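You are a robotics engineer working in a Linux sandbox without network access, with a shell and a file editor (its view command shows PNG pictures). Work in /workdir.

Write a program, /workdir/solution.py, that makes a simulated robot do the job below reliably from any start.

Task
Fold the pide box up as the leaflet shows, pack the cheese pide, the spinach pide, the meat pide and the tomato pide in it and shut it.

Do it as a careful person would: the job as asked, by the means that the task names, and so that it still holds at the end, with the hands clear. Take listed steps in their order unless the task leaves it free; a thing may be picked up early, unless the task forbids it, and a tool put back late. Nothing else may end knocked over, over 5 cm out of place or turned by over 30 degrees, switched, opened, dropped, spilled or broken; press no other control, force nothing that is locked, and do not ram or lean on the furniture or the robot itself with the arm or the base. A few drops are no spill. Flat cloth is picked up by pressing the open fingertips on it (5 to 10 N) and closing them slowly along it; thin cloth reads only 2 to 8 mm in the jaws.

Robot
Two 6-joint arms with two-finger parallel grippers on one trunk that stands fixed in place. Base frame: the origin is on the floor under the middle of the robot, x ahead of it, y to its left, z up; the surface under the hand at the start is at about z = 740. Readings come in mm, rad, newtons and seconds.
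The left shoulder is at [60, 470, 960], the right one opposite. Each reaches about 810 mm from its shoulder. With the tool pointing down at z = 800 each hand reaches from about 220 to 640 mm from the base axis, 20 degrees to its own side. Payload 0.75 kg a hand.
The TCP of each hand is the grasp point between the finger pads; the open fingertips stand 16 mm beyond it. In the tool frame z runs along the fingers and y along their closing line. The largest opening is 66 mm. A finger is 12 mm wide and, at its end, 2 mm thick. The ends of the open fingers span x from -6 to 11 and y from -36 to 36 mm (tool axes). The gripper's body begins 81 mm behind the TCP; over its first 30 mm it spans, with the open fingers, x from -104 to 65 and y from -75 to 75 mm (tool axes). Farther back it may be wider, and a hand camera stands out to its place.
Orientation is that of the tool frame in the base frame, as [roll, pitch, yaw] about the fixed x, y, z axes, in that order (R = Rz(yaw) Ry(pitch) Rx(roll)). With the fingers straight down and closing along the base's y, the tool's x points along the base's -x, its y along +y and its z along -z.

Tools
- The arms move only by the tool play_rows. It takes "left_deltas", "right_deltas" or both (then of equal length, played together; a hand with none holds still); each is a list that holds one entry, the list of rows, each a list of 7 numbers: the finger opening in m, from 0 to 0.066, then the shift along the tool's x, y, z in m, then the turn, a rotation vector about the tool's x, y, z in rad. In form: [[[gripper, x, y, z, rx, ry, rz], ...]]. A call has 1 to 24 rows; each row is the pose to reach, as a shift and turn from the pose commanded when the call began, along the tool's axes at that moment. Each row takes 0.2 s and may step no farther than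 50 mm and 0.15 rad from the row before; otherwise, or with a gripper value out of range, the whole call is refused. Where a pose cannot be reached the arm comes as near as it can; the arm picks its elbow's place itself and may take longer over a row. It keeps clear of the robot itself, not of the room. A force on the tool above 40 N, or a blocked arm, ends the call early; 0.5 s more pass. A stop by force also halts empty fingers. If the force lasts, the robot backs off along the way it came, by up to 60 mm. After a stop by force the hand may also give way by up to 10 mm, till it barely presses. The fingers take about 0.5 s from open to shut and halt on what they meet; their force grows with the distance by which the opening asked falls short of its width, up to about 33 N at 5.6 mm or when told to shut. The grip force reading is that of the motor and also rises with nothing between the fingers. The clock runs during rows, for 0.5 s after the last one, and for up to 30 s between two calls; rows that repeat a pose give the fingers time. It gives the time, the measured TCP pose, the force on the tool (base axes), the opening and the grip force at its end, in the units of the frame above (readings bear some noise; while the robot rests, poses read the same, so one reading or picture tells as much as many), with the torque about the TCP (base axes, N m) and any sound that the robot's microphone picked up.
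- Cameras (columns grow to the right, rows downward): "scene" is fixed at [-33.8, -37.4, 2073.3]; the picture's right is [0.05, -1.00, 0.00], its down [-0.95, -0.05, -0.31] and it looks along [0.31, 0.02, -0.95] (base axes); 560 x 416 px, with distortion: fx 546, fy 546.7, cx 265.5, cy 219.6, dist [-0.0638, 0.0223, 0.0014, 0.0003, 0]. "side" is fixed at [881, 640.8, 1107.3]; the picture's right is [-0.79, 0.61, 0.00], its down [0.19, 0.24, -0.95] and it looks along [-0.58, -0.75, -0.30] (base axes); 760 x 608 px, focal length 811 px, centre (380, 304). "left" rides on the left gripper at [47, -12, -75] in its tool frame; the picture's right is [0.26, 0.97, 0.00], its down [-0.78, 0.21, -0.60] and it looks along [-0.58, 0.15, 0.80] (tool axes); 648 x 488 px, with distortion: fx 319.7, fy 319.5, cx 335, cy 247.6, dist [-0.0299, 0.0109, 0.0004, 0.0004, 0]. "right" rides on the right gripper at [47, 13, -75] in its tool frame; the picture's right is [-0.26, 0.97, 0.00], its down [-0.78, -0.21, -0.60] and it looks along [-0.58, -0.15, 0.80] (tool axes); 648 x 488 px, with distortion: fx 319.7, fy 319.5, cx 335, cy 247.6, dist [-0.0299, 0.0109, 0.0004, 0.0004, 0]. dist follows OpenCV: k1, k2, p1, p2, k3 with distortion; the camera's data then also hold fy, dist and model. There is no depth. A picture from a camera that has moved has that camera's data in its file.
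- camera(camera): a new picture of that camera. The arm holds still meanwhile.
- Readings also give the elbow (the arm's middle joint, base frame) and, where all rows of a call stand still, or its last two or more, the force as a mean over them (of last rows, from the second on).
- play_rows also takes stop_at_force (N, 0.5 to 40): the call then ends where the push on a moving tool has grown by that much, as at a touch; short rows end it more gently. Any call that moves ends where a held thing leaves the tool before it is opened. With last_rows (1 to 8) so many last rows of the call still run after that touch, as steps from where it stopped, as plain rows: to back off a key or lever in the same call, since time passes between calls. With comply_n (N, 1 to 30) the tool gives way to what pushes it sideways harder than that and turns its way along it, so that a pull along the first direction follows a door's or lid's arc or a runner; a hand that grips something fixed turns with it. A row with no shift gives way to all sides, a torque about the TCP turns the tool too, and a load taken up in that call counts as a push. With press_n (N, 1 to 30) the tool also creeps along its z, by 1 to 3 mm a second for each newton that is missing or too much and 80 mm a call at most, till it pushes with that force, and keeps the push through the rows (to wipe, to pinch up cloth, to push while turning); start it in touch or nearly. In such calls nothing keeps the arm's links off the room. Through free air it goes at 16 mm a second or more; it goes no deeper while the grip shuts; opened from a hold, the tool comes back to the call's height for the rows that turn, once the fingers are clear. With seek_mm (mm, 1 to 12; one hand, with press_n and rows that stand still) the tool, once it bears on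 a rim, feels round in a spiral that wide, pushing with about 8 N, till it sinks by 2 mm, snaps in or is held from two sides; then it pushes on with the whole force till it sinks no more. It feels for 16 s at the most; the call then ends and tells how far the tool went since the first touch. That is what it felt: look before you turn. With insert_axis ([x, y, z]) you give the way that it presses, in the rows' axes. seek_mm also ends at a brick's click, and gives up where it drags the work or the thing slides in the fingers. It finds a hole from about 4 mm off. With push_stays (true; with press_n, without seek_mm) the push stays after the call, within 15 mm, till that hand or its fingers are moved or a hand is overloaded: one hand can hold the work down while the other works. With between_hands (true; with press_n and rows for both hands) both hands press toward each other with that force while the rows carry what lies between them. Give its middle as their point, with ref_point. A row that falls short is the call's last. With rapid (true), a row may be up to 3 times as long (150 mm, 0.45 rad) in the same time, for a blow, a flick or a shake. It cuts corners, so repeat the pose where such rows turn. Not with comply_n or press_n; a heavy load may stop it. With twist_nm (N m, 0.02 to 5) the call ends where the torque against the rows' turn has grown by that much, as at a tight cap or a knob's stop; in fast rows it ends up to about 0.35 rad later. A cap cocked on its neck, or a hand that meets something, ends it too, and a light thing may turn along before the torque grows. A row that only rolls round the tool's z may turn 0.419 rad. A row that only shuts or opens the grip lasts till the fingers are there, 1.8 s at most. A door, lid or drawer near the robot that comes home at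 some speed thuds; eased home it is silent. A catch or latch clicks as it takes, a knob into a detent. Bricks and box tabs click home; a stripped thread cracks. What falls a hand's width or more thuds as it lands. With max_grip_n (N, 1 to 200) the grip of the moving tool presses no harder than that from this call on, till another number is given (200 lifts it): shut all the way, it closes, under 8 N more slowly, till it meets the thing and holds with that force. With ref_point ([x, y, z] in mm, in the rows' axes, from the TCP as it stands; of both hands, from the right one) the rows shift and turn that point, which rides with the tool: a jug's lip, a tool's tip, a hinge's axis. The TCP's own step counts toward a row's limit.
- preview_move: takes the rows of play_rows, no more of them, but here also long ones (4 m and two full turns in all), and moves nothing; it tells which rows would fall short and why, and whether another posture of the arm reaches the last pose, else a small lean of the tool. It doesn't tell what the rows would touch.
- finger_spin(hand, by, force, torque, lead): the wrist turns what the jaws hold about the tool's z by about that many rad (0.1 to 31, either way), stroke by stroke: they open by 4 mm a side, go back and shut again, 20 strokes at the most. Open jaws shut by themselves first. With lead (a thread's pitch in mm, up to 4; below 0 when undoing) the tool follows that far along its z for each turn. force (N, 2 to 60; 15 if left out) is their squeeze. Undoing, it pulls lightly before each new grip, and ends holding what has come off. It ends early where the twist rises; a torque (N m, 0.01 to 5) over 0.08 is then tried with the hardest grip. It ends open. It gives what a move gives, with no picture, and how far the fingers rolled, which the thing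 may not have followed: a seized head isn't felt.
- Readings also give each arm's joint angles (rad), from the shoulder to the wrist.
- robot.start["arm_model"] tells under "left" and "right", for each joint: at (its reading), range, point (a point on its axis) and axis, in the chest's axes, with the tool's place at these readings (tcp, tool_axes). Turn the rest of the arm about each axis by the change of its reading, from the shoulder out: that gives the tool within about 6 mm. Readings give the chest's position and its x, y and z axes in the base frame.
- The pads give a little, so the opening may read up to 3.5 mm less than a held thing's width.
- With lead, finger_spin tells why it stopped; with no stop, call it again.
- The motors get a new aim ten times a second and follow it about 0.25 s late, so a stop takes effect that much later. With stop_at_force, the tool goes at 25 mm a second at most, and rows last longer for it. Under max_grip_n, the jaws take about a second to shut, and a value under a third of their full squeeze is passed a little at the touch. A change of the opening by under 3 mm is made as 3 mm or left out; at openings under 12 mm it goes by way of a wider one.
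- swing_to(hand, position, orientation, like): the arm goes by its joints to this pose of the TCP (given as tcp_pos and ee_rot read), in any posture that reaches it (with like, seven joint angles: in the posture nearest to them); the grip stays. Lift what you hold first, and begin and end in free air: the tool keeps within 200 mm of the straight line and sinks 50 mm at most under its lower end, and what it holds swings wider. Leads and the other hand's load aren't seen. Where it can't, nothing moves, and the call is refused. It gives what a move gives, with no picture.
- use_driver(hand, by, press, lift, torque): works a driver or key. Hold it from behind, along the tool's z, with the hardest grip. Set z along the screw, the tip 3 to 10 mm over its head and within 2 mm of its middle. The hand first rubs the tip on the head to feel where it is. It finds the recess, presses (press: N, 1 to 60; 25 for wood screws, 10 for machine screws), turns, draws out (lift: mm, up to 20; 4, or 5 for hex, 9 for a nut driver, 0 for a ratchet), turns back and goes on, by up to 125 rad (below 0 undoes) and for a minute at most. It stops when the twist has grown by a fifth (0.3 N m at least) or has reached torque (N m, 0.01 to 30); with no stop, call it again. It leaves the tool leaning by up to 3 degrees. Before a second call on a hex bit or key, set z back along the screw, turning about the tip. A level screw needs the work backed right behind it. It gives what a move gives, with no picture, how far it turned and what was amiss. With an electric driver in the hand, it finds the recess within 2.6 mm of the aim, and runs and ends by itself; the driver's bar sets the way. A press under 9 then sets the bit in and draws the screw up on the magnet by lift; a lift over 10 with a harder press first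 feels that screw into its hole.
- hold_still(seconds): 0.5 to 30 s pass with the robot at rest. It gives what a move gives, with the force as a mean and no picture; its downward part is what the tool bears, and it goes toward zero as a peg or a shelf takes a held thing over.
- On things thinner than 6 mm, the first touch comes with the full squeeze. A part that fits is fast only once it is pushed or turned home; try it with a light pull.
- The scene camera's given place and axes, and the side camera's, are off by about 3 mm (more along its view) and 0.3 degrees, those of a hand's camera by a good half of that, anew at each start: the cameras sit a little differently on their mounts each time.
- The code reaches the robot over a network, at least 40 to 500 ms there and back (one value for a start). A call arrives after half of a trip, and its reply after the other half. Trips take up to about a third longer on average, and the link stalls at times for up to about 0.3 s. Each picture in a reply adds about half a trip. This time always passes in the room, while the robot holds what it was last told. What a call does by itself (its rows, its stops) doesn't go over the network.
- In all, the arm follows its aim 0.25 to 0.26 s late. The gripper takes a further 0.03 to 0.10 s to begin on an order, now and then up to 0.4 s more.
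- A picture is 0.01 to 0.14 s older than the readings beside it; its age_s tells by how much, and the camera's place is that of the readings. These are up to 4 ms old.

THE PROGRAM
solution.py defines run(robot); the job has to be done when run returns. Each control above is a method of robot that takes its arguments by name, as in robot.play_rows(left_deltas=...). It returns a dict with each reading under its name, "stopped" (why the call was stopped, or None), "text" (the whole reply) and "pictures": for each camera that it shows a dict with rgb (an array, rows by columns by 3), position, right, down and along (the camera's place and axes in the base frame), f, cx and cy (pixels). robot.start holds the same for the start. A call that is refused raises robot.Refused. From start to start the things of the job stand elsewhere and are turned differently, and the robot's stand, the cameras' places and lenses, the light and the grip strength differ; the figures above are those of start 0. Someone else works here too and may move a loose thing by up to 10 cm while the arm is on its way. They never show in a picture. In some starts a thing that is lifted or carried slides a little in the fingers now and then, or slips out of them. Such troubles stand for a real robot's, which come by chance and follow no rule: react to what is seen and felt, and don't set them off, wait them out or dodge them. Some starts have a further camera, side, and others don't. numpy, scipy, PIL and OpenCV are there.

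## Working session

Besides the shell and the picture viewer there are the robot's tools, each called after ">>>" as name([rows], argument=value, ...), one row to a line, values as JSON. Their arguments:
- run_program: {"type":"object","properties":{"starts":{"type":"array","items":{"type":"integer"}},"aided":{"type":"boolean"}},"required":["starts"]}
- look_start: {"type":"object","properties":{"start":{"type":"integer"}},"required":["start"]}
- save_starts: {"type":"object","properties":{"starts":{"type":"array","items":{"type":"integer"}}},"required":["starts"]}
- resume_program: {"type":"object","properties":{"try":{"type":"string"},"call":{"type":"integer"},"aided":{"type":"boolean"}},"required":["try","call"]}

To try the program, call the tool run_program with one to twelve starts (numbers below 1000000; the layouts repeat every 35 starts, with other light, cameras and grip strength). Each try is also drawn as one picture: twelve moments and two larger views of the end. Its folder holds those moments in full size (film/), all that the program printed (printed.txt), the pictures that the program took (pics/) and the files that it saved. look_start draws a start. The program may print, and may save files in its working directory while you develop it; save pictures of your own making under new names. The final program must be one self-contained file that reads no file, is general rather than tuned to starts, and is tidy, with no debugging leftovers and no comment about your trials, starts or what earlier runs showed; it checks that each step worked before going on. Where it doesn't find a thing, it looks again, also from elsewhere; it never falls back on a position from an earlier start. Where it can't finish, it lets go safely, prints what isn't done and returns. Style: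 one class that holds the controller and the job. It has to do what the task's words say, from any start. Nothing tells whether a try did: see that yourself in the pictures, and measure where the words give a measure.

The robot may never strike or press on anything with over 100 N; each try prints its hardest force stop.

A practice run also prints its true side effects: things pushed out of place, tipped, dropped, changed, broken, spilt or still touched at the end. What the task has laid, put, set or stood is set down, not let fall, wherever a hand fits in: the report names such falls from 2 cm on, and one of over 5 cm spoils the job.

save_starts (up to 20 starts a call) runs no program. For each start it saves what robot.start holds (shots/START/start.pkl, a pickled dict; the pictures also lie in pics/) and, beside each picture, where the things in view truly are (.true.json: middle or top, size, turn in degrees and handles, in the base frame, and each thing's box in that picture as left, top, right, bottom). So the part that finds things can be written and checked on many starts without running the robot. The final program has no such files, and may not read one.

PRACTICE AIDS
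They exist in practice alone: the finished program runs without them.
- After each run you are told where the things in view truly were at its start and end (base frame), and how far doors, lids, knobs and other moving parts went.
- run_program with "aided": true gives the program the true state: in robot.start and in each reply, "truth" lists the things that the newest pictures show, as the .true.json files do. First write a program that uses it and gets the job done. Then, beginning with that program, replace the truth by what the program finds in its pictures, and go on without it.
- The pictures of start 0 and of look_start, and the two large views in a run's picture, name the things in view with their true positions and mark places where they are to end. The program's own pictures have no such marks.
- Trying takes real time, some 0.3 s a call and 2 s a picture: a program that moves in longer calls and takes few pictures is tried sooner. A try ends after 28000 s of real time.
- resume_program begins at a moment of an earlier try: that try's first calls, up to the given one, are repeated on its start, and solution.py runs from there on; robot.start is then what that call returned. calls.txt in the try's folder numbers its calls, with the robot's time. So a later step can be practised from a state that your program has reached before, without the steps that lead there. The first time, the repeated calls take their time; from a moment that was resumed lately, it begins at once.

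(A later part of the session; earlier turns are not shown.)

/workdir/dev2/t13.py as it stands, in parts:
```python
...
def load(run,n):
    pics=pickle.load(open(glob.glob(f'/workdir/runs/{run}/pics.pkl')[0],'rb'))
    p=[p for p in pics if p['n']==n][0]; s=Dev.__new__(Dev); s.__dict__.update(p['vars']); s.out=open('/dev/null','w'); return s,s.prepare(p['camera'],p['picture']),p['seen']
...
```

>>> run_program(starts=[53,54,55,57])

```text
start 53: the program ran to its end; ended at 841 s after 424 calls; force stops 0; side effects: none; picture: runs/081_start53/film.png
truly, at the start (base frame, mm): pide box middle [273.0, 7.0, 741.0], turned -14.0 degrees; cheese pide middle [516.0, 233.0, 763.0], turned -87.0 degrees; pide box inside top [274.0, 9.0, 743.0], turned -14.0 degrees; spinach pide middle [517.0, 79.0, 762.0], turned -92.0 degrees; meat pide middle [518.0, -75.0, 762.0], turned -88.0 degrees; tomato pide middle [519.0, -229.0, 763.0], turned -93.0 degrees; pide box right lid wing middle [447.0, 191.0, 741.0], turned to 0.0 degrees (shut 90.0, open 0.0); pide box lid middle [324.0, 217.0, 741.0], turned to 0.0 degrees (shut 90.0, open 0.0); pide box lid flap middle [348.0, 316.0, 741.0], turned to 0.0 degrees (shut 90.0, open 0.0); pide box right back ear middle [431.0, 82.0, 741.0], turned to 0.0 degrees (shut 90.0, open 0.0); pide box back wall middle [299.0, 115.0, 741.0], turned to -0.0 degrees (shut 90.0, open 0.0); pide box left lid wing middle [203.0, 250.0, 741.0], turned to 0.0 degrees (shut 90.0, open 0.0); pide box right front ear middle [378.0, -134.0, 741.0], turned to -0.0 degrees (shut 90.0, open 0.0); pide box wall top middle [240.0, -127.0, 741.0], turned to -0.0 degrees (shut 90.0, open 0.0); pide box front wall middle [247.0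, -100.0, 741.0], turned to -0.0 degrees (shut 90.0, open 0.0); pide box inner wall middle [234.0, -153.0, 741.0], turned to -0.0 degrees (shut 90.0, open 0.0)
truly, at the end (base frame, mm): pide box middle [335.0, -6.0, 741.0], turned 1.0 degrees; cheese pide middle [410.0, 1.0, 754.0], turned -89.0 degrees; pide box inside top [335.0, -4.0, 743.0], turned 1.0 degrees; spinach pide middle [261.0, 0.0, 753.0], turned -89.0 degrees; meat pide middle [367.0, 0.0, 753.0], turned -88.0 degrees; tomato pide middle [315.0, -6.0, 754.0], turned -88.0 degrees; mosaic lamp shade middle [370.0, 700.0, 799.0], turned -90.0 degrees; pide box wall top middle [338.0, -89.0, 790.0], turned to 89.0 degrees (shut 90.0, open 0.0); pide box front wall middle [338.0, -93.0, 766.0], turned to 89.4 degrees (shut 90.0, open 0.0); pide box inner wall middle [337.0, -86.0, 766.0], turned to 91.0 degrees (shut 90.0, open 0.0); pide box lid flap middle [337.0, -81.0, 772.0], turned to 86.6 degrees (shut 90.0, open 0.0); pide box right front ear middle [419.0, -87.0, 765.0], turned to 89.6 degrees (shut 90.0, open 0.0); pide box back wall middle [333.0, 82.0, 766.0], turned to 87.3 degrees (shut 90.0, open 0.0); pide box left back ear middle [249.0, 76.0, 765.0], turned to 89.5 degrees (shut 90.0, open 0.0); pide box lid middle [335.0, 1.0, 790.0], turned to 92.0 degrees (shut 90.0, open 0.0); pide box left side middle [225.0, -8.0, 766.0], turned to 91.3 degrees (shut 90.0, open 0.0)
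truly, parts that move: pide box right lid wing turns from 90 (shut) to 0 (open) degrees: 0 at the start, 0 to 172 on the way, 91.3 at the end; pide box lid turns from 90 (shut) to 0 (open) degrees: 0 at the start, -1 to 92.1 on the way, 92 at the end; pide box lid flap turns from 90 (shut) to 0 (open) degrees: 0 at the start, -15.4 to 108.6 on the way, 86.6 at the end; pide box right back ear turns from 90 (shut) to 0 (open) degrees: 0 at the start, -21.3 to 148.3 on the way, 89.5 at the end; pide box back wall turns from 90 (shut) to 0 (open) degrees: -0 at the start, -0.8 to 90.6 on the way, 87.3 at the end; pide box left lid wing turns from 90 (shut) to 0 (open) degrees: 0 at the start, 0 to 172 on the way, 92.4 at the end; pide box right front ear turns from 90 (shut) to 0 (open) degrees: -0 at the start, -20.8 to 154.8 on the way, 89.6 at the end; pide box wall top turns from 90 (shut) to 0 (open) degrees: -0 at the start, -0.6 to 91.4 on the way, 89 at the end
The box is folded, packed and shut.

start 54: the program ran to its end; ended at 970 s after 472 calls; force stops 1, the hardest at 46 N; side effects: none; picture: runs/081_start54/film.png
truly, at the start (base frame, mm): pide box middle [299.0, 39.0, 741.0], turned 4.0 degrees; cheese pide middle [561.0, -157.0, 763.0], turned 93.0 degrees; pide box inside top [299.0, 40.0, 743.0], turned 4.0 degrees; spinach pide middle [561.0, -3.0, 762.0], turned 88.0 degrees; meat pide middle [561.0, 151.0, 762.0], turned 92.0 degrees; tomato pide middle [561.0, 305.0, 763.0], turned 87.0 degrees; pide box right lid wing middle [410.0, 266.0, 741.0], turned to 0.0 degrees (shut 90.0, open 0.0); pide box right back ear middle [427.0, 157.0, 741.0], turned to 0.0 degrees (shut 90.0, open 0.0); pide box lid flap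 middle [278.0, 355.0, 741.0], turned to 0.0 degrees (shut 90.0, open 0.0); pide box wall top middle [308.0, -99.0, 741.0], turned to -0.0 degrees (shut 90.0, open 0.0); pide box inner wall middle [310.0, -126.0, 741.0], turned to -0.0 degrees (shut 90.0, open 0.0); pide box lid middle [285.0, 254.0, 741.0], turned to 0.0 degrees (shut 90.0, open 0.0); pide box front wall middle [306.0, -72.0, 741.0], turned to -0.0 degrees (shut 90.0, open 0.0); pide box right front ear middle [441.0, -65.0, 741.0], turned to -0.0 degrees (shut 90.0, open 0.0); pide box back wall middle [292.0, 149.0, 741.0], turned to -0.0 degrees (shut 90.0, open 0.0); pide box left front ear middle [171.0, -82.0, 741.0], turned to -0.0 degrees (shut 90.0, open 0.0)
truly, at the end (base frame, mm): pide box middle [355.0, 2.0, 741.0], turned 5.0 degrees; cheese pide middle [429.0, 12.0, 754.0], turned 96.0 degrees; pide box inside top [355.0, 3.0, 743.0], turned 5.0 degrees; spinach pide middle [280.0, 3.0, 753.0], turned 95.0 degrees; meat pide middle [387.0, 9.0, 753.0], turned 96.0 degrees; tomato pide middle [335.0, 2.0, 754.0], turned 95.0 degrees; pide box left front ear middle [281.0, -88.0, 765.0], turned to 89.6 degrees (shut 90.0, open 0.0); pide box wall top middle [362.0, -82.0, 790.0], turned to 83.5 degrees (shut 90.0, open 0.0); pide box front wall middle [363.0, -85.0, 766.0], turned to 89.4 degrees (shut 90.0, open 0.0); pide box inner wall middle [362.0, -78.0, 767.0], turned to 95.6 degrees (shut 90.0, open 0.0); pide box lid flap middle [362.0, -73.0, 769.0], turned to 86.9 degrees (shut 90.0, open 0.0); pide box right front ear middle [444.0, -74.0, 765.0], turned to 89.6 degrees (shut 90.0, open 0.0); pide box back wall middle [348.0, 89.0, 766.0], turned to 87.4 degrees (shut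 90.0, open 0.0); pide box left back ear middle [264.0, 78.0, 765.0], turned to 89.5 degrees (shut 90.0, open 0.0); pide box left side middle [245.0, -8.0, 766.0], turned to 91.1 degrees (shut 90.0, open 0.0); pide box left lid wing middle [248.0, -3.0, 771.0], turned to 90.9 degrees (shut 90.0, open 0.0)
truly, parts that move: pide box right lid wing turns from 90 (shut) to 0 (open) degrees: 0 at the start, 0 to 172 on the way, 90.3 at the end; pide box right back ear turns from 90 (shut) to 0 (open) degrees: 0 at the start, -21.8 to 150 on the way, 89.5 at the end; pide box lid flap turns from 90 (shut) to 0 (open) degrees: 0 at the start, -12.1 to 110.4 on the way, 86.9 at the end; pide box wall top turns from 90 (shut) to 0 (open) degrees: -0 at the start, -1.3 to 90.7 on the way, 83.5 at the end; pide box inner wall turns from 90 (shut) to 0 (open) degrees: -0 at the start, -0.1 to 123.4 on the way, 95.6 at the end; pide box lid turns from 90 (shut) to 0 (open) degrees: 0 at the start, -1.1 to 92.8 on the way, 92.7 at the end; pide box front wall turns from 90 (shut) to 0 (open) degrees: -0 at the start, -0.3 to 90.7 on the way, 89.4 at the end; pide box right front ear turns from 90 (shut) to 0 (open) degrees: -0 at the start, -22.2 to 154.5 on the way, 89.6 at the end
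Could not pack the cheese pide: the box has been moved
Could not shut the lid: stopped in row 11 (left hand): the force on the tool passed its limit at 46 N (the readings are from after the stop); the commanded pose is now the measured one
The box is folded, packed and shut.

start 55: the program ran to its end; ended at 716 s after 387 calls; force stops 0; side effects: none; picture: runs/081_start55/film.png
truly, at the start (base frame, mm): pide box middle [374.0, -46.0, 742.0], turned 9.0 degrees; cheese pide middle [589.0, 211.0, 763.0], turned -88.0 degrees; pide box inside top [374.0, -44.0, 743.0], turned 9.0 degrees; spinach pide middle [585.0, 57.0, 762.0], turned -93.0 degrees; meat pide middle [581.0, -97.0, 762.0], turned -89.0 degrees; tomato pide middle [577.0, -251.0, 763.0], turned -94.0 degrees; pide box inner wall middle [399.0, -209.0, 741.0], turned to 0.0 degrees (shut 90.0, open 0.0); pide box wall top middle [395.0, -183.0, 741.0], turned to 0.0 degrees (shut 90.0, open 0.0); pide box front wall middle [391.0, -156.0, 741.0], turned to 0.0 degrees (shut 90.0, open 0.0); pide box back wall middle [357.0, 63.0, 742.0], turned to -0.0 degrees (shut 90.0, open 0.0); pide box lid middle [341.0, 168.0, 741.0], turned to 0.0 degrees (shut 90.0, open 0.0); pide box left front ear middle [257.0, -178.0, 741.0], turned to 0.0 degrees (shut 90.0, open 0.0); pide box left lid wing middle [217.0, 152.0, 741.0], turned to 0.0 degrees (shut 90.0, open 0.0); pide box left back ear middle [223.0, 42.0, 742.0], turned to 0.0 degrees (shut 90.0, open 0.0); pide box right lid wing middle [465.0, 190.0, 741.0], turned to 0.0 degrees (shut 90.0, open 0.0); pide box right back ear middle [491.0, 83.0, 742.0], turned to 0.0 degrees (shut 90.0, open 0.0)
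truly, at the end (base frame, mm): pide box middle [339.0, -14.0, 741.0], turned 0.0 degrees; cheese pide middle [409.0, -9.0, 754.0], turned -90.0 degrees; pide box inside top [339.0, -12.0, 743.0], turned 0.0 degrees; spinach pide middle [585.0, 57.0, 762.0], turned -93.0 degrees; meat pide middle [581.0, -97.0, 762.0], turned -89.0 degrees; tomato pide middle [577.0, -251.0, 763.0], turned -94.0 degrees; pide box lid flap middle [341.0, 243.0, 885.0], turned to 55.1 degrees (shut 90.0, open 0.0); pide box left lid wing middle [234.0, 170.0, 835.0], turned to 92.2 degrees (shut 90.0, open 0.0); pide box lid middle [341.0, 178.0, 818.0], turned to -0.7 degrees (shut 90.0, open 0.0); mosaic lamp shade middle [420.0, 650.0, 799.0], turned -90.0 degrees; pide box wall top middle [339.0, -97.0, 790.0], turned to 86.5 degrees (shut 90.0, open 0.0); pide box right lid wing middle [447.0, 168.0, 835.0], turned to 92.3 degrees (shut 90.0, open 0.0); pide box left front ear middle [257.0, -97.0, 765.0], turned to 89.6 degrees (shut 90.0, open 0.0); pide box front wall middle [339.0, -101.0, 766.0], turned to 89.4 degrees (shut 90.0, open 0.0); pide box inner wall middle [339.0, -94.0, 766.0], turned to 92.6 degrees (shut 90.0, open 0.0); pide box right front ear middle [420.0, -98.0, 765.0], turned to 89.6 degrees (shut 90.0, open 0.0)
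truly, parts that move: pide box inner wall turns from 90 (shut) to 0 (open) degrees: 0 at the start, 0 to 123.7 on the way, 92.6 at the end; pide box wall top turns from 90 (shut) to 0 (open) degrees: 0 at the start, -0.3 to 89.3 on the way, 86.5 at the end; pide box front wall turns from 90 (shut) to 0 (open) degrees: 0 at the start, -0.3 to 90.6 on the way, 89.4 at the end; pide box back wall turns from 90 (shut) to 0 (open) degrees: -0 at the start, -0.9 to 90.2 on the way, 36.5 at the end; pide box lid turns from 90 (shut) to 0 (open) degrees: 0 at the start, -1.8 to 14 on the way, -0.7 at the end; pide box left front ear turns from 90 (shut) to 0 (open) degrees: 0 at the start, -22.8 to 157.5 on the way, 89.6 at the end; pide box left lid wing turns from 90 (shut) to 0 (open) degrees: 0 at the start, 0 to 172 on the way, 92.2 at the end; pide box left back ear turns from 90 (shut) to 0 (open) degrees: 0 at the start, -17.4 to 150.2 on the way, 89 at the end
Could not pack the spinach pide: it is not where it was seen
Could not pack the spinach pide: it is not where it was seen
Could not pack the spinach pide: it is not where it was seen
Could not pack the spinach pide: it is not where it was seen
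Not done: pack the spinach pide; pack the meat pide; pack the tomato pide; shut the lid

start 57: the program ran to its end; ended at 824 s after 429 calls; force stops 0; side effects: none; picture: runs/081_start57/film.png
truly, at the start (base frame, mm): pide box middle [367.0, -107.0, 741.0], turned 9.0 degrees; cheese pide middle [545.0, 296.0, 763.0], turned -83.0 degrees; pide box inside top [367.0, -106.0, 743.0], turned 9.0 degrees; spinach pide middle [555.0, 143.0, 762.0], turned -88.0 degrees; meat pide middle [566.0, -11.0, 762.0], turned -84.0 degrees; tomato pide middle [576.0, -165.0, 763.0], turned -89.0 degrees; pide box front wall middle [385.0, -217.0, 741.0], turned to -0.0 degrees (shut 90.0, open 0.0); pide box wall top middle [389.0, -244.0, 741.0], turned to -0.0 degrees (shut 90.0, open 0.0); pide box inner wall middle [394.0, -270.0, 741.0], turned to -0.0 degrees (shut 90.0, open 0.0); pide box right front ear middle [519.0, -197.0, 741.0], turned to -0.0 degrees (shut 90.0, open 0.0); pide box left front ear middle [252.0, -240.0, 741.0], turned to -0.0 degrees (shut 90.0, open 0.0); pide box right side middle [501.0, -86.0, 741.0], turned to 0.0 degrees (shut 90.0, open 0.0); pide box left side middle [233.0, -129.0, 741.0], turned to 0.0 degrees (shut 90.0, open 0.0); pide box lid middle [333.0, 106.0, 741.0], turned to 0.0 degrees (shut 90.0, open 0.0); pide box left lid wing middle [208.0, 89.0, 741.0], turned to 0.0 degrees (shut 90.0, open 0.0); pide box back wall middle [350.0, 2.0, 741.0], turned to -0.0 degrees (shut 90.0, open 0.0)
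truly, at the end (base frame, mm): pide box middle [343.0, -12.0, 741.0], turned 1.0 degrees; cheese pide middle [417.0, -8.0, 754.0], turned -91.0 degrees; pide box inside top [343.0, -10.0, 743.0], turned 1.0 degrees; spinach pide middle [269.0, -8.0, 753.0], turned -89.0 degrees; meat pide middle [373.0, -12.0, 753.0], turned -89.0 degrees; tomato pide middle [318.0, -10.0, 754.0], turned -89.0 degrees; pide box wall top middle [345.0, -95.0, 790.0], turned to 86.2 degrees (shut 90.0, open 0.0); mosaic lamp shade middle [420.0, 700.0, 799.0], turned -90.0 degrees; pide box left front ear middle [263.0, -97.0, 765.0], turned to 89.6 degrees (shut 90.0, open 0.0); pide box front wall middle [345.0, -99.0, 766.0], turned to 89.4 degrees (shut 90.0, open 0.0); pide box inner wall middle [345.0, -92.0, 766.0], turned to 93.2 degrees (shut 90.0, open 0.0); pide box lid flap middle [345.0, -87.0, 773.0], turned to 87.6 degrees (shut 90.0, open 0.0); pide box right front ear middle [427.0, -93.0, 765.0], turned to 89.6 degrees (shut 90.0, open 0.0); pide box back wall middle [341.0, 76.0, 766.0], turned to 87.3 degrees (shut 90.0, open 0.0); pide box left back ear middle [257.0, 70.0, 765.0], turned to 89.5 degrees (shut 90.0, open 0.0); pide box left lid wing middle [237.0, -11.0, 773.0], turned to 91.6 degrees (shut 90.0, open 0.0)
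truly, parts that move: pide box front wall turns from 90 (shut) to 0 (open) degrees: -0 at the start, -0.2 to 90.7 on the way, 89.4 at the end; pide box wall top turns from 90 (shut) to 0 (open) degrees: -0 at the start, -0.6 to 90.2 on the way, 86.2 at the end; pide box inner wall turns from 90 (shut) to 0 (open) degrees: -0 at the start, -0 to 124.1 on the way, 93.2 at the end; pide box right front ear turns from 90 (shut) to 0 (open) degrees: -0 at the start, -21.7 to 154.7 on the way, 89.6 at the end; pide box left front ear turns from 90 (shut) to 0 (open) degrees: -0 at the start, -22.4 to 157 on the way, 89.6 at the end; pide box right side turns from 90 (shut) to 0 (open) degrees: 0 at the start, -0.1 to 144 on the way, 91.3 at the end; pide box left side turns from 90 (shut) to 0 (open) degrees: 0 at the start, 0 to 144.1 on the way, 91.3 at the end; pide box lid turns from 90 (shut) to 0 (open) degrees: 0 at the start, -1.1 to 91.7 on the way, 91.6 at the end
The box is folded, packed and shut.
```

```bash
cd /workdir/runs/081_start55; ls; ls pics | wc -l; ls pics | grep png | tail -32 | tr '\n' ' '; tail -50 calls.txt | cut -c1-150; ls -la --time-style=full-iso /workdir/runs/081_*/printed.txt /workdir/runs/081_*/film.png
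```

```text
calls.txt
film
film.png
pics
printed.txt
solution.py
262
350_scene.png 351_right.png 353_scene.png 355_left.png 357_left.png 363_scene.png 364_scene.png 366_scene.png 368_scene.png 369_right.png 371_scene.png 373_left.png 375_left.png 381_scene.png 382_scene.png 384_scene.png 386_scene.png 387_right.png 389_scene.png 391_left.png 393_left.png 395_left.png 401_scene.png 402_scene.png 404_scene.png 406_scene.png 407_right.png 409_scene.png 411_left.png 413_left.png 419_scene.png 420_scene.png 338 643.3 s camera
339 646.9 s play_rows
340 647.0 s camera
341 648.2 s play_rows
342 648.3 s camera
343 649.3 s play_rows
344 650.1 s play_rows
345 651.4 s play_rows
346 653.2 s play_rows
347 656.4 s play_rows
348 656.6 s camera
349 658.9 s camera
350 659.8 s play_rows
351 659.9 s camera
352 665.0 s play_rows
353 665.1 s camera
354 667.4 s camera
355 670.7 s play_rows
356 670.8 s camera
357 674.4 s play_rows
358 674.5 s camera
359 675.7 s play_rows
360 675.8 s camera
361 677.3 s play_rows
362 677.4 s camera
363 678.4 s play_rows
364 679.2 s play_rows
365 680.5 s play_rows
366 682.5 s play_rows
367 685.6 s play_rows
368 685.7 s camera
369 688.0 s camera
370 689.0 s play_rows
371 689.1 s camera
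372 694.1 s play_rows
373 694.2 s camera
374 696.6 s camera
375 700.0 s play_rows
376 700.2 s camera
377 703.9 s play_rows
378 704.0 s camera
379 705.3 s play_rows
380 705.4 s camera
381 706.4 s play_rows
382 707.2 s play_rows
383 708.4 s play_rows
384 710.3 s play_rows
385 713.5 s play_rows
386 713.6 s camera
387 716.0 s camera
-rw-r--r-- 1 agent agent 1291929 1970-01-01 00:00:00.000000000 +0000 /workdir/runs/081_start53/film.png
-rw-r--r-- 1 agent agent      36 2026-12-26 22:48:16.456684726 +0000 /workdir/runs/081_start53/printed.txt
-rw-r--r-- 1 agent agent 1306426 1970-01-01 00:00:00.000000000 +0000 /workdir/runs/081_start54/film.png
-rw-r--r-- 1 agent agent     276 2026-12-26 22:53:08.352697038 +0000 /workdir/runs/081_start54/printed.txt
-rw-r--r-- 1 agent agent 1194771 1970-01-01 00:00:00.000000000 +0000 /workdir/runs/081_start55/film.png
-rw-r--r-- 1 agent agent     332 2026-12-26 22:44:20.668674781 +0000 /workdir/runs/081_start55/printed.txt
-rw-r--r-- 1 agent agent 1182853 1970-01-01 00:00:00.000000000 +0000 /workdir/runs/081_start57/film.png
-rw-r--r-- 1 agent agent      36 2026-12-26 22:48:23.600685027 +0000 /workdir/runs/081_start57/printed.txt
```

```bash
cd /workdir/runs/081_start55; python - <<'E'
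import cv2,numpy as np
ims=[cv2.resize(cv2.imread(f'pics/{n}.png'),(648,488)) for n in ('353_scene','355_left','357_left','391_left','393_left','395_left')]
cv2.imwrite('/tmp/v.png',np.vstack([np.hstack(ims[:3]),np.hstack(ims[3:])]))
E
cat pics/357_left.json | head -30; ls -la --time-style=full-iso /workdir/runs/081_start53/pics | sed -n '4,6p;$p'; ls -la --time-style=full-iso /workdir/runs/081_start53/ /workdir/runs/07[789]*/printed.txt /workdir/runs/080*/printed.txt
```

```text
{"position": [556.5, 195.7, 854.9], "right": [0.9556, 0.2837, -0.0797], "down": [0.1613, -0.2776, 0.9471], "along": [0.2466, -0.9179, -0.3111], "f": 319.7, "cx": 335.0, "cy": 247.6, "fy": 319.5, "dist": [-0.0299, 0.0109, 0.0004, 0.0004, 0], "model": "radial", "age_s": 0.029}-rw-r--r-- 1 agent agent    273 1970-01-01 00:00:00.000000000 +0000 000_left.json
-rw-r--r-- 1 agent agent 384889 1970-01-01 00:00:00.000000000 +0000 000_left.png
-rw-r--r-- 1 agent agent    276 1970-01-01 00:00:00.000000000 +0000 000_right.json
-rw-r--r-- 1 agent agent 320846 1970-01-01 00:00:00.000000000 +0000 458_scene.png
-rw-r--r-- 1 agent agent   99 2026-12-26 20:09:44.674255214 +0000 /workdir/runs/077_start11/printed.txt
-rw-r--r-- 1 agent agent  156 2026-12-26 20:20:04.260121396 +0000 /workdir/runs/077_start12/printed.txt
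-rw-r--r-- 1 agent agent  221 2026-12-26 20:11:42.113996494 +0000 /workdir/runs/077_start13/printed.txt
-rw-r--r-- 1 agent agent  352 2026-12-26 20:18:32.671117817 +0000 /workdir/runs/077_start14/printed.txt
-rw-r--r-- 1 agent agent  189 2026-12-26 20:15:11.231441446 +0000 /workdir/runs/077_start15/printed.txt
-rw-r--r-- 1 agent agent  392 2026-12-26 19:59:01.601538643 +0000 /workdir/runs/077_start9/printed.txt
-rw-r--r-- 1 agent agent  216 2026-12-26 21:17:49.060944333 +0000 /workdir/runs/078_start14/printed.txt
-rw-r--r-- 1 agent agent   36 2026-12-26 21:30:34.427829606 +0000 /workdir/runs/079_start14/printed.txt
-rw-r--r-- 1 agent agent   36 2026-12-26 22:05:37.932576812 +0000 /workdir/runs/080_start12/printed.txt

/workdir/runs/081_start53/:
total 1392
drwxr-xr-x   4 agent agent    4096 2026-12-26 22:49:08.336686914 +0000 .
drwxr-xr-x 113 agent agent    4096 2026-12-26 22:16:17.432603785 +0000 ..
-rw-r--r--   1 agent agent    8761 1970-01-01 00:00:00.000000000 +0000 calls.txt
drwxr-xr-x   2 agent agent    4096 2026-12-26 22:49:08.296686912 +0000 film
-rw-r--r--   1 agent agent 1291929 1970-01-01 00:00:00.000000000 +0000 film.png
drwxr-xr-x   2 agent agent   12288 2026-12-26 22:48:16.157935783 +0000 pics
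-rw-r--r--   1 agent agent      36 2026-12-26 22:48:16.456684726 +0000 printed.txt
-rw-r--r--   1 agent agent   88010 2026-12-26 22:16:17.438616488 +0000 solution.py
```

View /tmp/v.png

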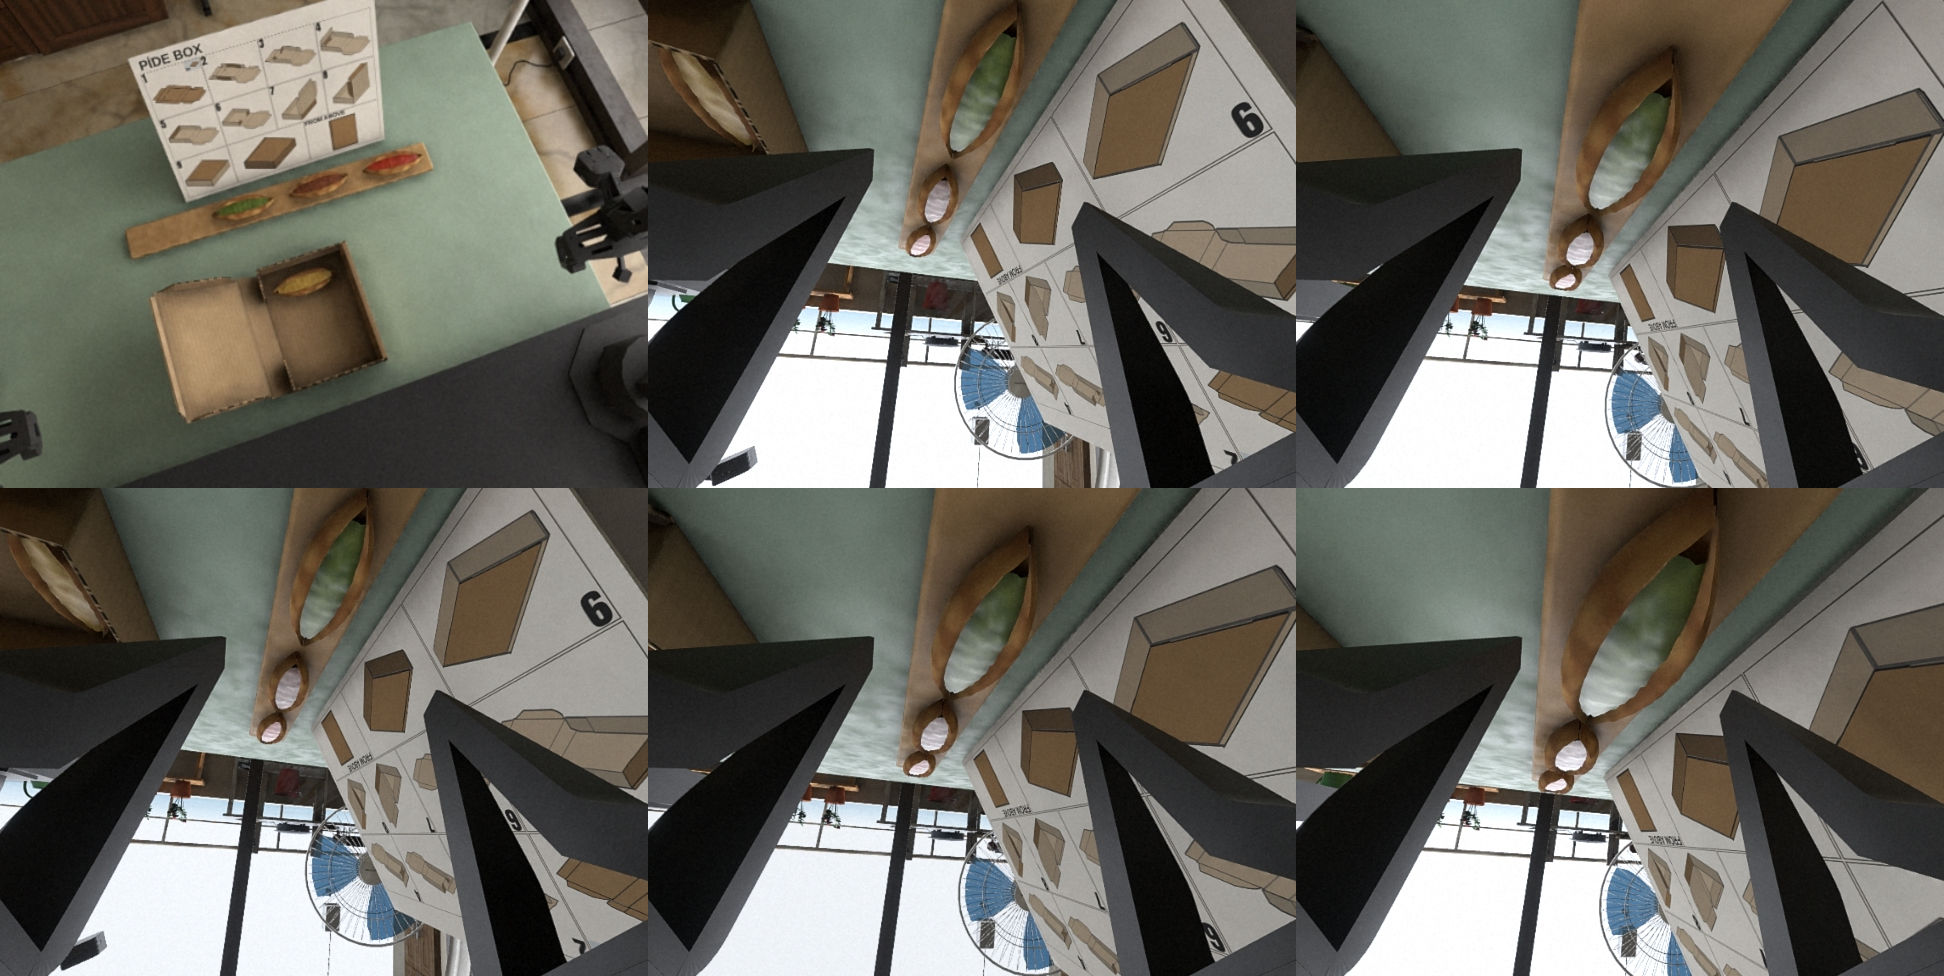

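```bash
cd /workdir/runs; for d in 068_* 077_* 081_*; do echo $d $(stat -c %y $d/solution.py | cut -c12-19) $(stat -c %y $d/printed.txt | cut -c12-19) $(ls $d/fit_* 2>/dev/null | head -1 | xargs -r stat -c %y | cut -c12-19); done; free -m; nproc; tail -75 081_start54/calls.txt | tr '\n' ';' | sed 's/play_rows/p/g; s/camera/c/g'; ls 081_start54/pics | grep png | tail -14 | tr '\n' ' '; ls 081_start54/film; df -h /workdir | tail -1
```

```text
068_start1 16:07:02 16:39:52 16:07:11
068_start3 16:07:07 16:35:38 16:07:15
068_start5 16:07:40 16:33:02 16:07:55
068_start6 16:07:07 16:30:40 16:07:15
068_start7 16:07:43 16:34:40 16:07:58
068_start8 16:07:03 16:35:25 16:07:11
077_start11 19:35:43 20:09:44 19:35:55
077_start12 19:35:00 20:20:04 19:35:11
077_start13 19:34:59 20:11:42 19:35:07
077_start14 19:35:43 20:18:32 19:35:55
077_start15 19:35:01 20:15:11 19:35:12
077_start9 19:35:01 19:59:01 19:35:12
081_start53 22:16:17 22:48:16
081_start54 22:16:16 22:53:08
081_start55 22:16:05 22:44:20
081_start57 22:16:15 22:48:23
               total        used        free      shared  buff/cache   available
Mem:            3984         369        3605          13         249        3615
Swap:              0           0           0
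2
398 800.0 s p;399 800.2 s c;400 802.5 s c;401 806.1 s p;402 806.3 s c;403 811.7 s p;404 811.9 s c;405 814.1 s c;406 817.8 s p;407 818.0 s c;408 822.0 s p;409 822.2 s c;410 823.5 s p;411 823.7 s c;412 825.1 s p;413 825.3 s c;414 826.6 s p;415 827.7 s p;416 828.7 s p;417 832.1 s p;418 834.3 s p;419 835.8 s p;420 838.7 s p;421 841.0 s p;422 841.3 s c;423 845.1 s p;424 847.1 s p;425 850.2 s p;426 853.7 s p;427 856.9 s p;428 857.1 s c;429 859.4 s c;430 863.0 s p;431 863.2 s c;432 868.8 s p;433 869.1 s c;434 872.5 s p;435 873.8 s p;436 876.6 s p;437 878.3 s p;438 882.4 s p;439 886.3 s p;440 888.8 s p;441 892.1 s p;442 895.4 s p;443 898.5 s p;444 899.5 s p;445 900.9 s p;446 902.5 s p;447 904.7 s p;448 907.2 s p;449 907.5 s c;450 910.0 s c;451 911.9 s p;452 912.1 s c;453 917.5 s p;454 917.7 s c;455 921.2 s p;456 922.8 s p;457 925.9 s p;458 927.7 s p;459 931.5 s p;460 933.9 s p;461 937.0 s p;462 940.4 s p;463 943.4 s p;464 944.7 s p;465 948.0 s p;466 949.6 s p;467 952.9 s p;468 955.2 s p;469 963.9 s hold_still;470 966.2 s p;471 969.2 s p;472 969.4 s c;441_scene.png 443_left.png 445_left.png 447_left.png 456_scene.png 462_scene.png 463_right.png 465_scene.png 467_scene.png 483_scene.png 484_scene.png 486_scene.png 488_scene.png 507_scene.png 00_0s.png
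01_79s.png
02_212s.png
03_515s.png
04_606s.png
05_664s.png
06_731s.png
07_770s.png
08_806s.png
09_863s.png
10_912s.png
11_970s.png
/dev/vda        252G  8.5G   73G  11% /
```

```bash
cd /workdir/dev2; python - <<'E'
import pickle,glob,re,numpy as np
np.set_printoptions(precision=1,suppress=True,linewidth=200)
for d in sorted(glob.glob('/workdir/runs/07[789]*')+glob.glob('/workdir/runs/080*')+glob.glob('/workdir/runs/068*')):
    out=open(d+'/out.txt').read(); M=pickle.load(open(d+'/moves.pkl','rb'))
    for n,t in re.findall(r'\[(\d+) \d+s\] flap in left (.*)',out):
        for m in M:
            if m['n']==int(n) and m['hand']=='left': print(d[-11:],n,re.sub(' +',' ',t)[:100],'raw',m['wrench'][:3],round(np.linalg.norm(m['wrench'][:3])),'load',round(np.linalg.norm(m['load'][:3])))
E
cd /workdir/runs/081_start54; python - <<'E'
import cv2,numpy as np
ims=[cv2.resize(cv2.imread(f),(648,488)) for f in ('pics/467_scene.png','pics/483_scene.png','pics/486_scene.png','film/10_912s.png','film/11_970s.png','pics/507_scene.png')]
cv2.imwrite('/tmp/v.png',np.vstack([np.hstack(ims[:3]),np.hstack(ims[3:])]))
E
```

```text
/068_start1 460 tip [ 0.8 33.2 78.8] err [ 0.8 -7.6 19.4] rot [-2.4 -0.5 0.1] F [-3. 6.5 19.2] gap 54.1 raw [-3.6  9.  21.9] 24 load 5
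/068_start1 507 tip [ 0.7 43.6 57. ] err [ 0.8 3.8 -1.5] rot [ 0.3 0.2 -0.2] F [0.1 6.6 4. ] gap 56.2 raw [-0.8  9.3  6.7] 11 load 5
/068_start3 395 tip [ 5.1 45.1 54.1] err [ 4.8 5.3 -4. ] rot [ 0.9 -0.4 0.4] F [0.9 3.9 2.6] gap 56.2 raw [-0.2  6.2  5.1] 8 load 5
/068_start3 445 tip [ 1.2 36.1 76.2] err [ 1. -4.8 17.2] rot [-1.7 -0.6 0.3] F [-5.4 10.3 21.1] gap 53.8 raw [-5.9 12.2 23.9] 27 load 5
/068_start5 404 tip [ 0.6 41.1 57.5] err [ 0.5 0.6 -0.6] rot [ 0.3 -0. 0.2] F [-0.8 1.5 4.6] gap 54.6 raw [-3.1  5.4  7.1] 9 load 5
/068_start7 403 tip [ 0.8 38.1 60. ] err [ 0.9 -1.9 1.2] rot [-0.4 -0.2 -0.1] F [0.5 0.4 4.5] gap 55.8 raw [-1.5  4.1  7. ] 8 load 5
/068_start8 458 tip [ 1.1 39.6 60.6] err [ 1.2 -1.3 2.4] rot [-0.3 -0.2 -0.1] F [-0.1 2.8 8.3] gap 53.6 raw [-1.7  6.  10.9] 13 load 5
077_start11 408 tip [-2.5 40.8 52.9] err [-2.5 0.8 -5.5] rot [ 0.4 0.4 -0. ] F [ 3. 1.1 11.7] gap 62.8 raw [ 1.5  3.7 13.7] 14 load 16
077_start12 439 tip [-1.9 37.5 65. ] err [-1.8 -2.6 6. ] rot [-0.7 -0.2 -0.1] F [-0.5 5.7 19.3] gap 62.8 raw [-2.1  9.  20.9] 23 load 16
077_start12 465 tip [-3.4 37.1 54.9] err [-3.3 -2.8 -3.8] rot [-0.1 0.2 -0.1] F [ 2.7 -3.1 7.8] gap 62.9 raw [ 1.4 -0.6  9.9] 10 load 16
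077_start13 438 tip [-2.7 39.5 49. ] err [-2.7 -0.6 -9.2] rot [ 0.6 0.6 -0. ] F [ 3.1 -2.7 5.9] gap 62.6 raw [ 1.8 -0.5  8.1] 8 load 16
077_start14 446 tip [-1.9 37.8 61.1] err [-2.2 -2. 2.1] rot [-0.3 0.2 0.5] F [ 0.2 2.5 17. ] gap 63.4 raw [-0.9  4.8 18.7] 19 load 16
077_start14 525 tip [-1.5 39.2 65.3] err [-1.9 -0.9 6.4] rot [-0.6 -0.2 0.6] F [-1.2 6. 20.8] gap 62.6 raw [-1.8  8.9 22.3] 24 load 16
077_start15 428 tip [-1.1 40.1 53.5] err [-1. 0.3 -5. ] rot [ 0.3 0.1 -0. ] F [ 2.1 -1.6 9.8] gap 63.1 raw [ 0.2  1.9 11.8] 12 load 16
078_start14 424 tip [-1.5 34.5 66.1] err [-1.5 -5.4 6.8] rot [-1.1 -0.1 0.1] F [ 0.6 2.2 16.4] gap 63.0 raw [-0.4  4.9 18. ] 19 load 16
078_start14 450 tip [-1.6 36.7 61.2] err [-1.4 -3.5 2.4] rot [-0.4 0.2 -0.3] F [ 0.7 0.5 15.3] gap 62.6 raw [-0.9  3.6 17.2] 18 load 16
078_start14 485 tip [-1.4 37. 65.3] err [-1.6 -3. 6.1] rot [-0.8 0.3 0.4] F [ 0.8 3.3 17.3] gap 63.0 raw [-0.6  6.3 19. ] 20 load 16
079_start14 424 tip [-1.6 39.9 54.7] err [-1.7 0.1 -4.1] rot [-0.1 0.4 0.1] F [ 3.5 -1.2 9.4] gap 63.4 raw [ 1.4  2.  11.5] 12 load 18
080_start12 436 tip [-2.6 40.6 54.8] err [-2.8 1. -4. ] rot [0.1 0.5 0.3] F [ 5.1 -4.3 10. ] gap 63.8 raw [ 3.7 -1.6 12. ] 13 load 18
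```

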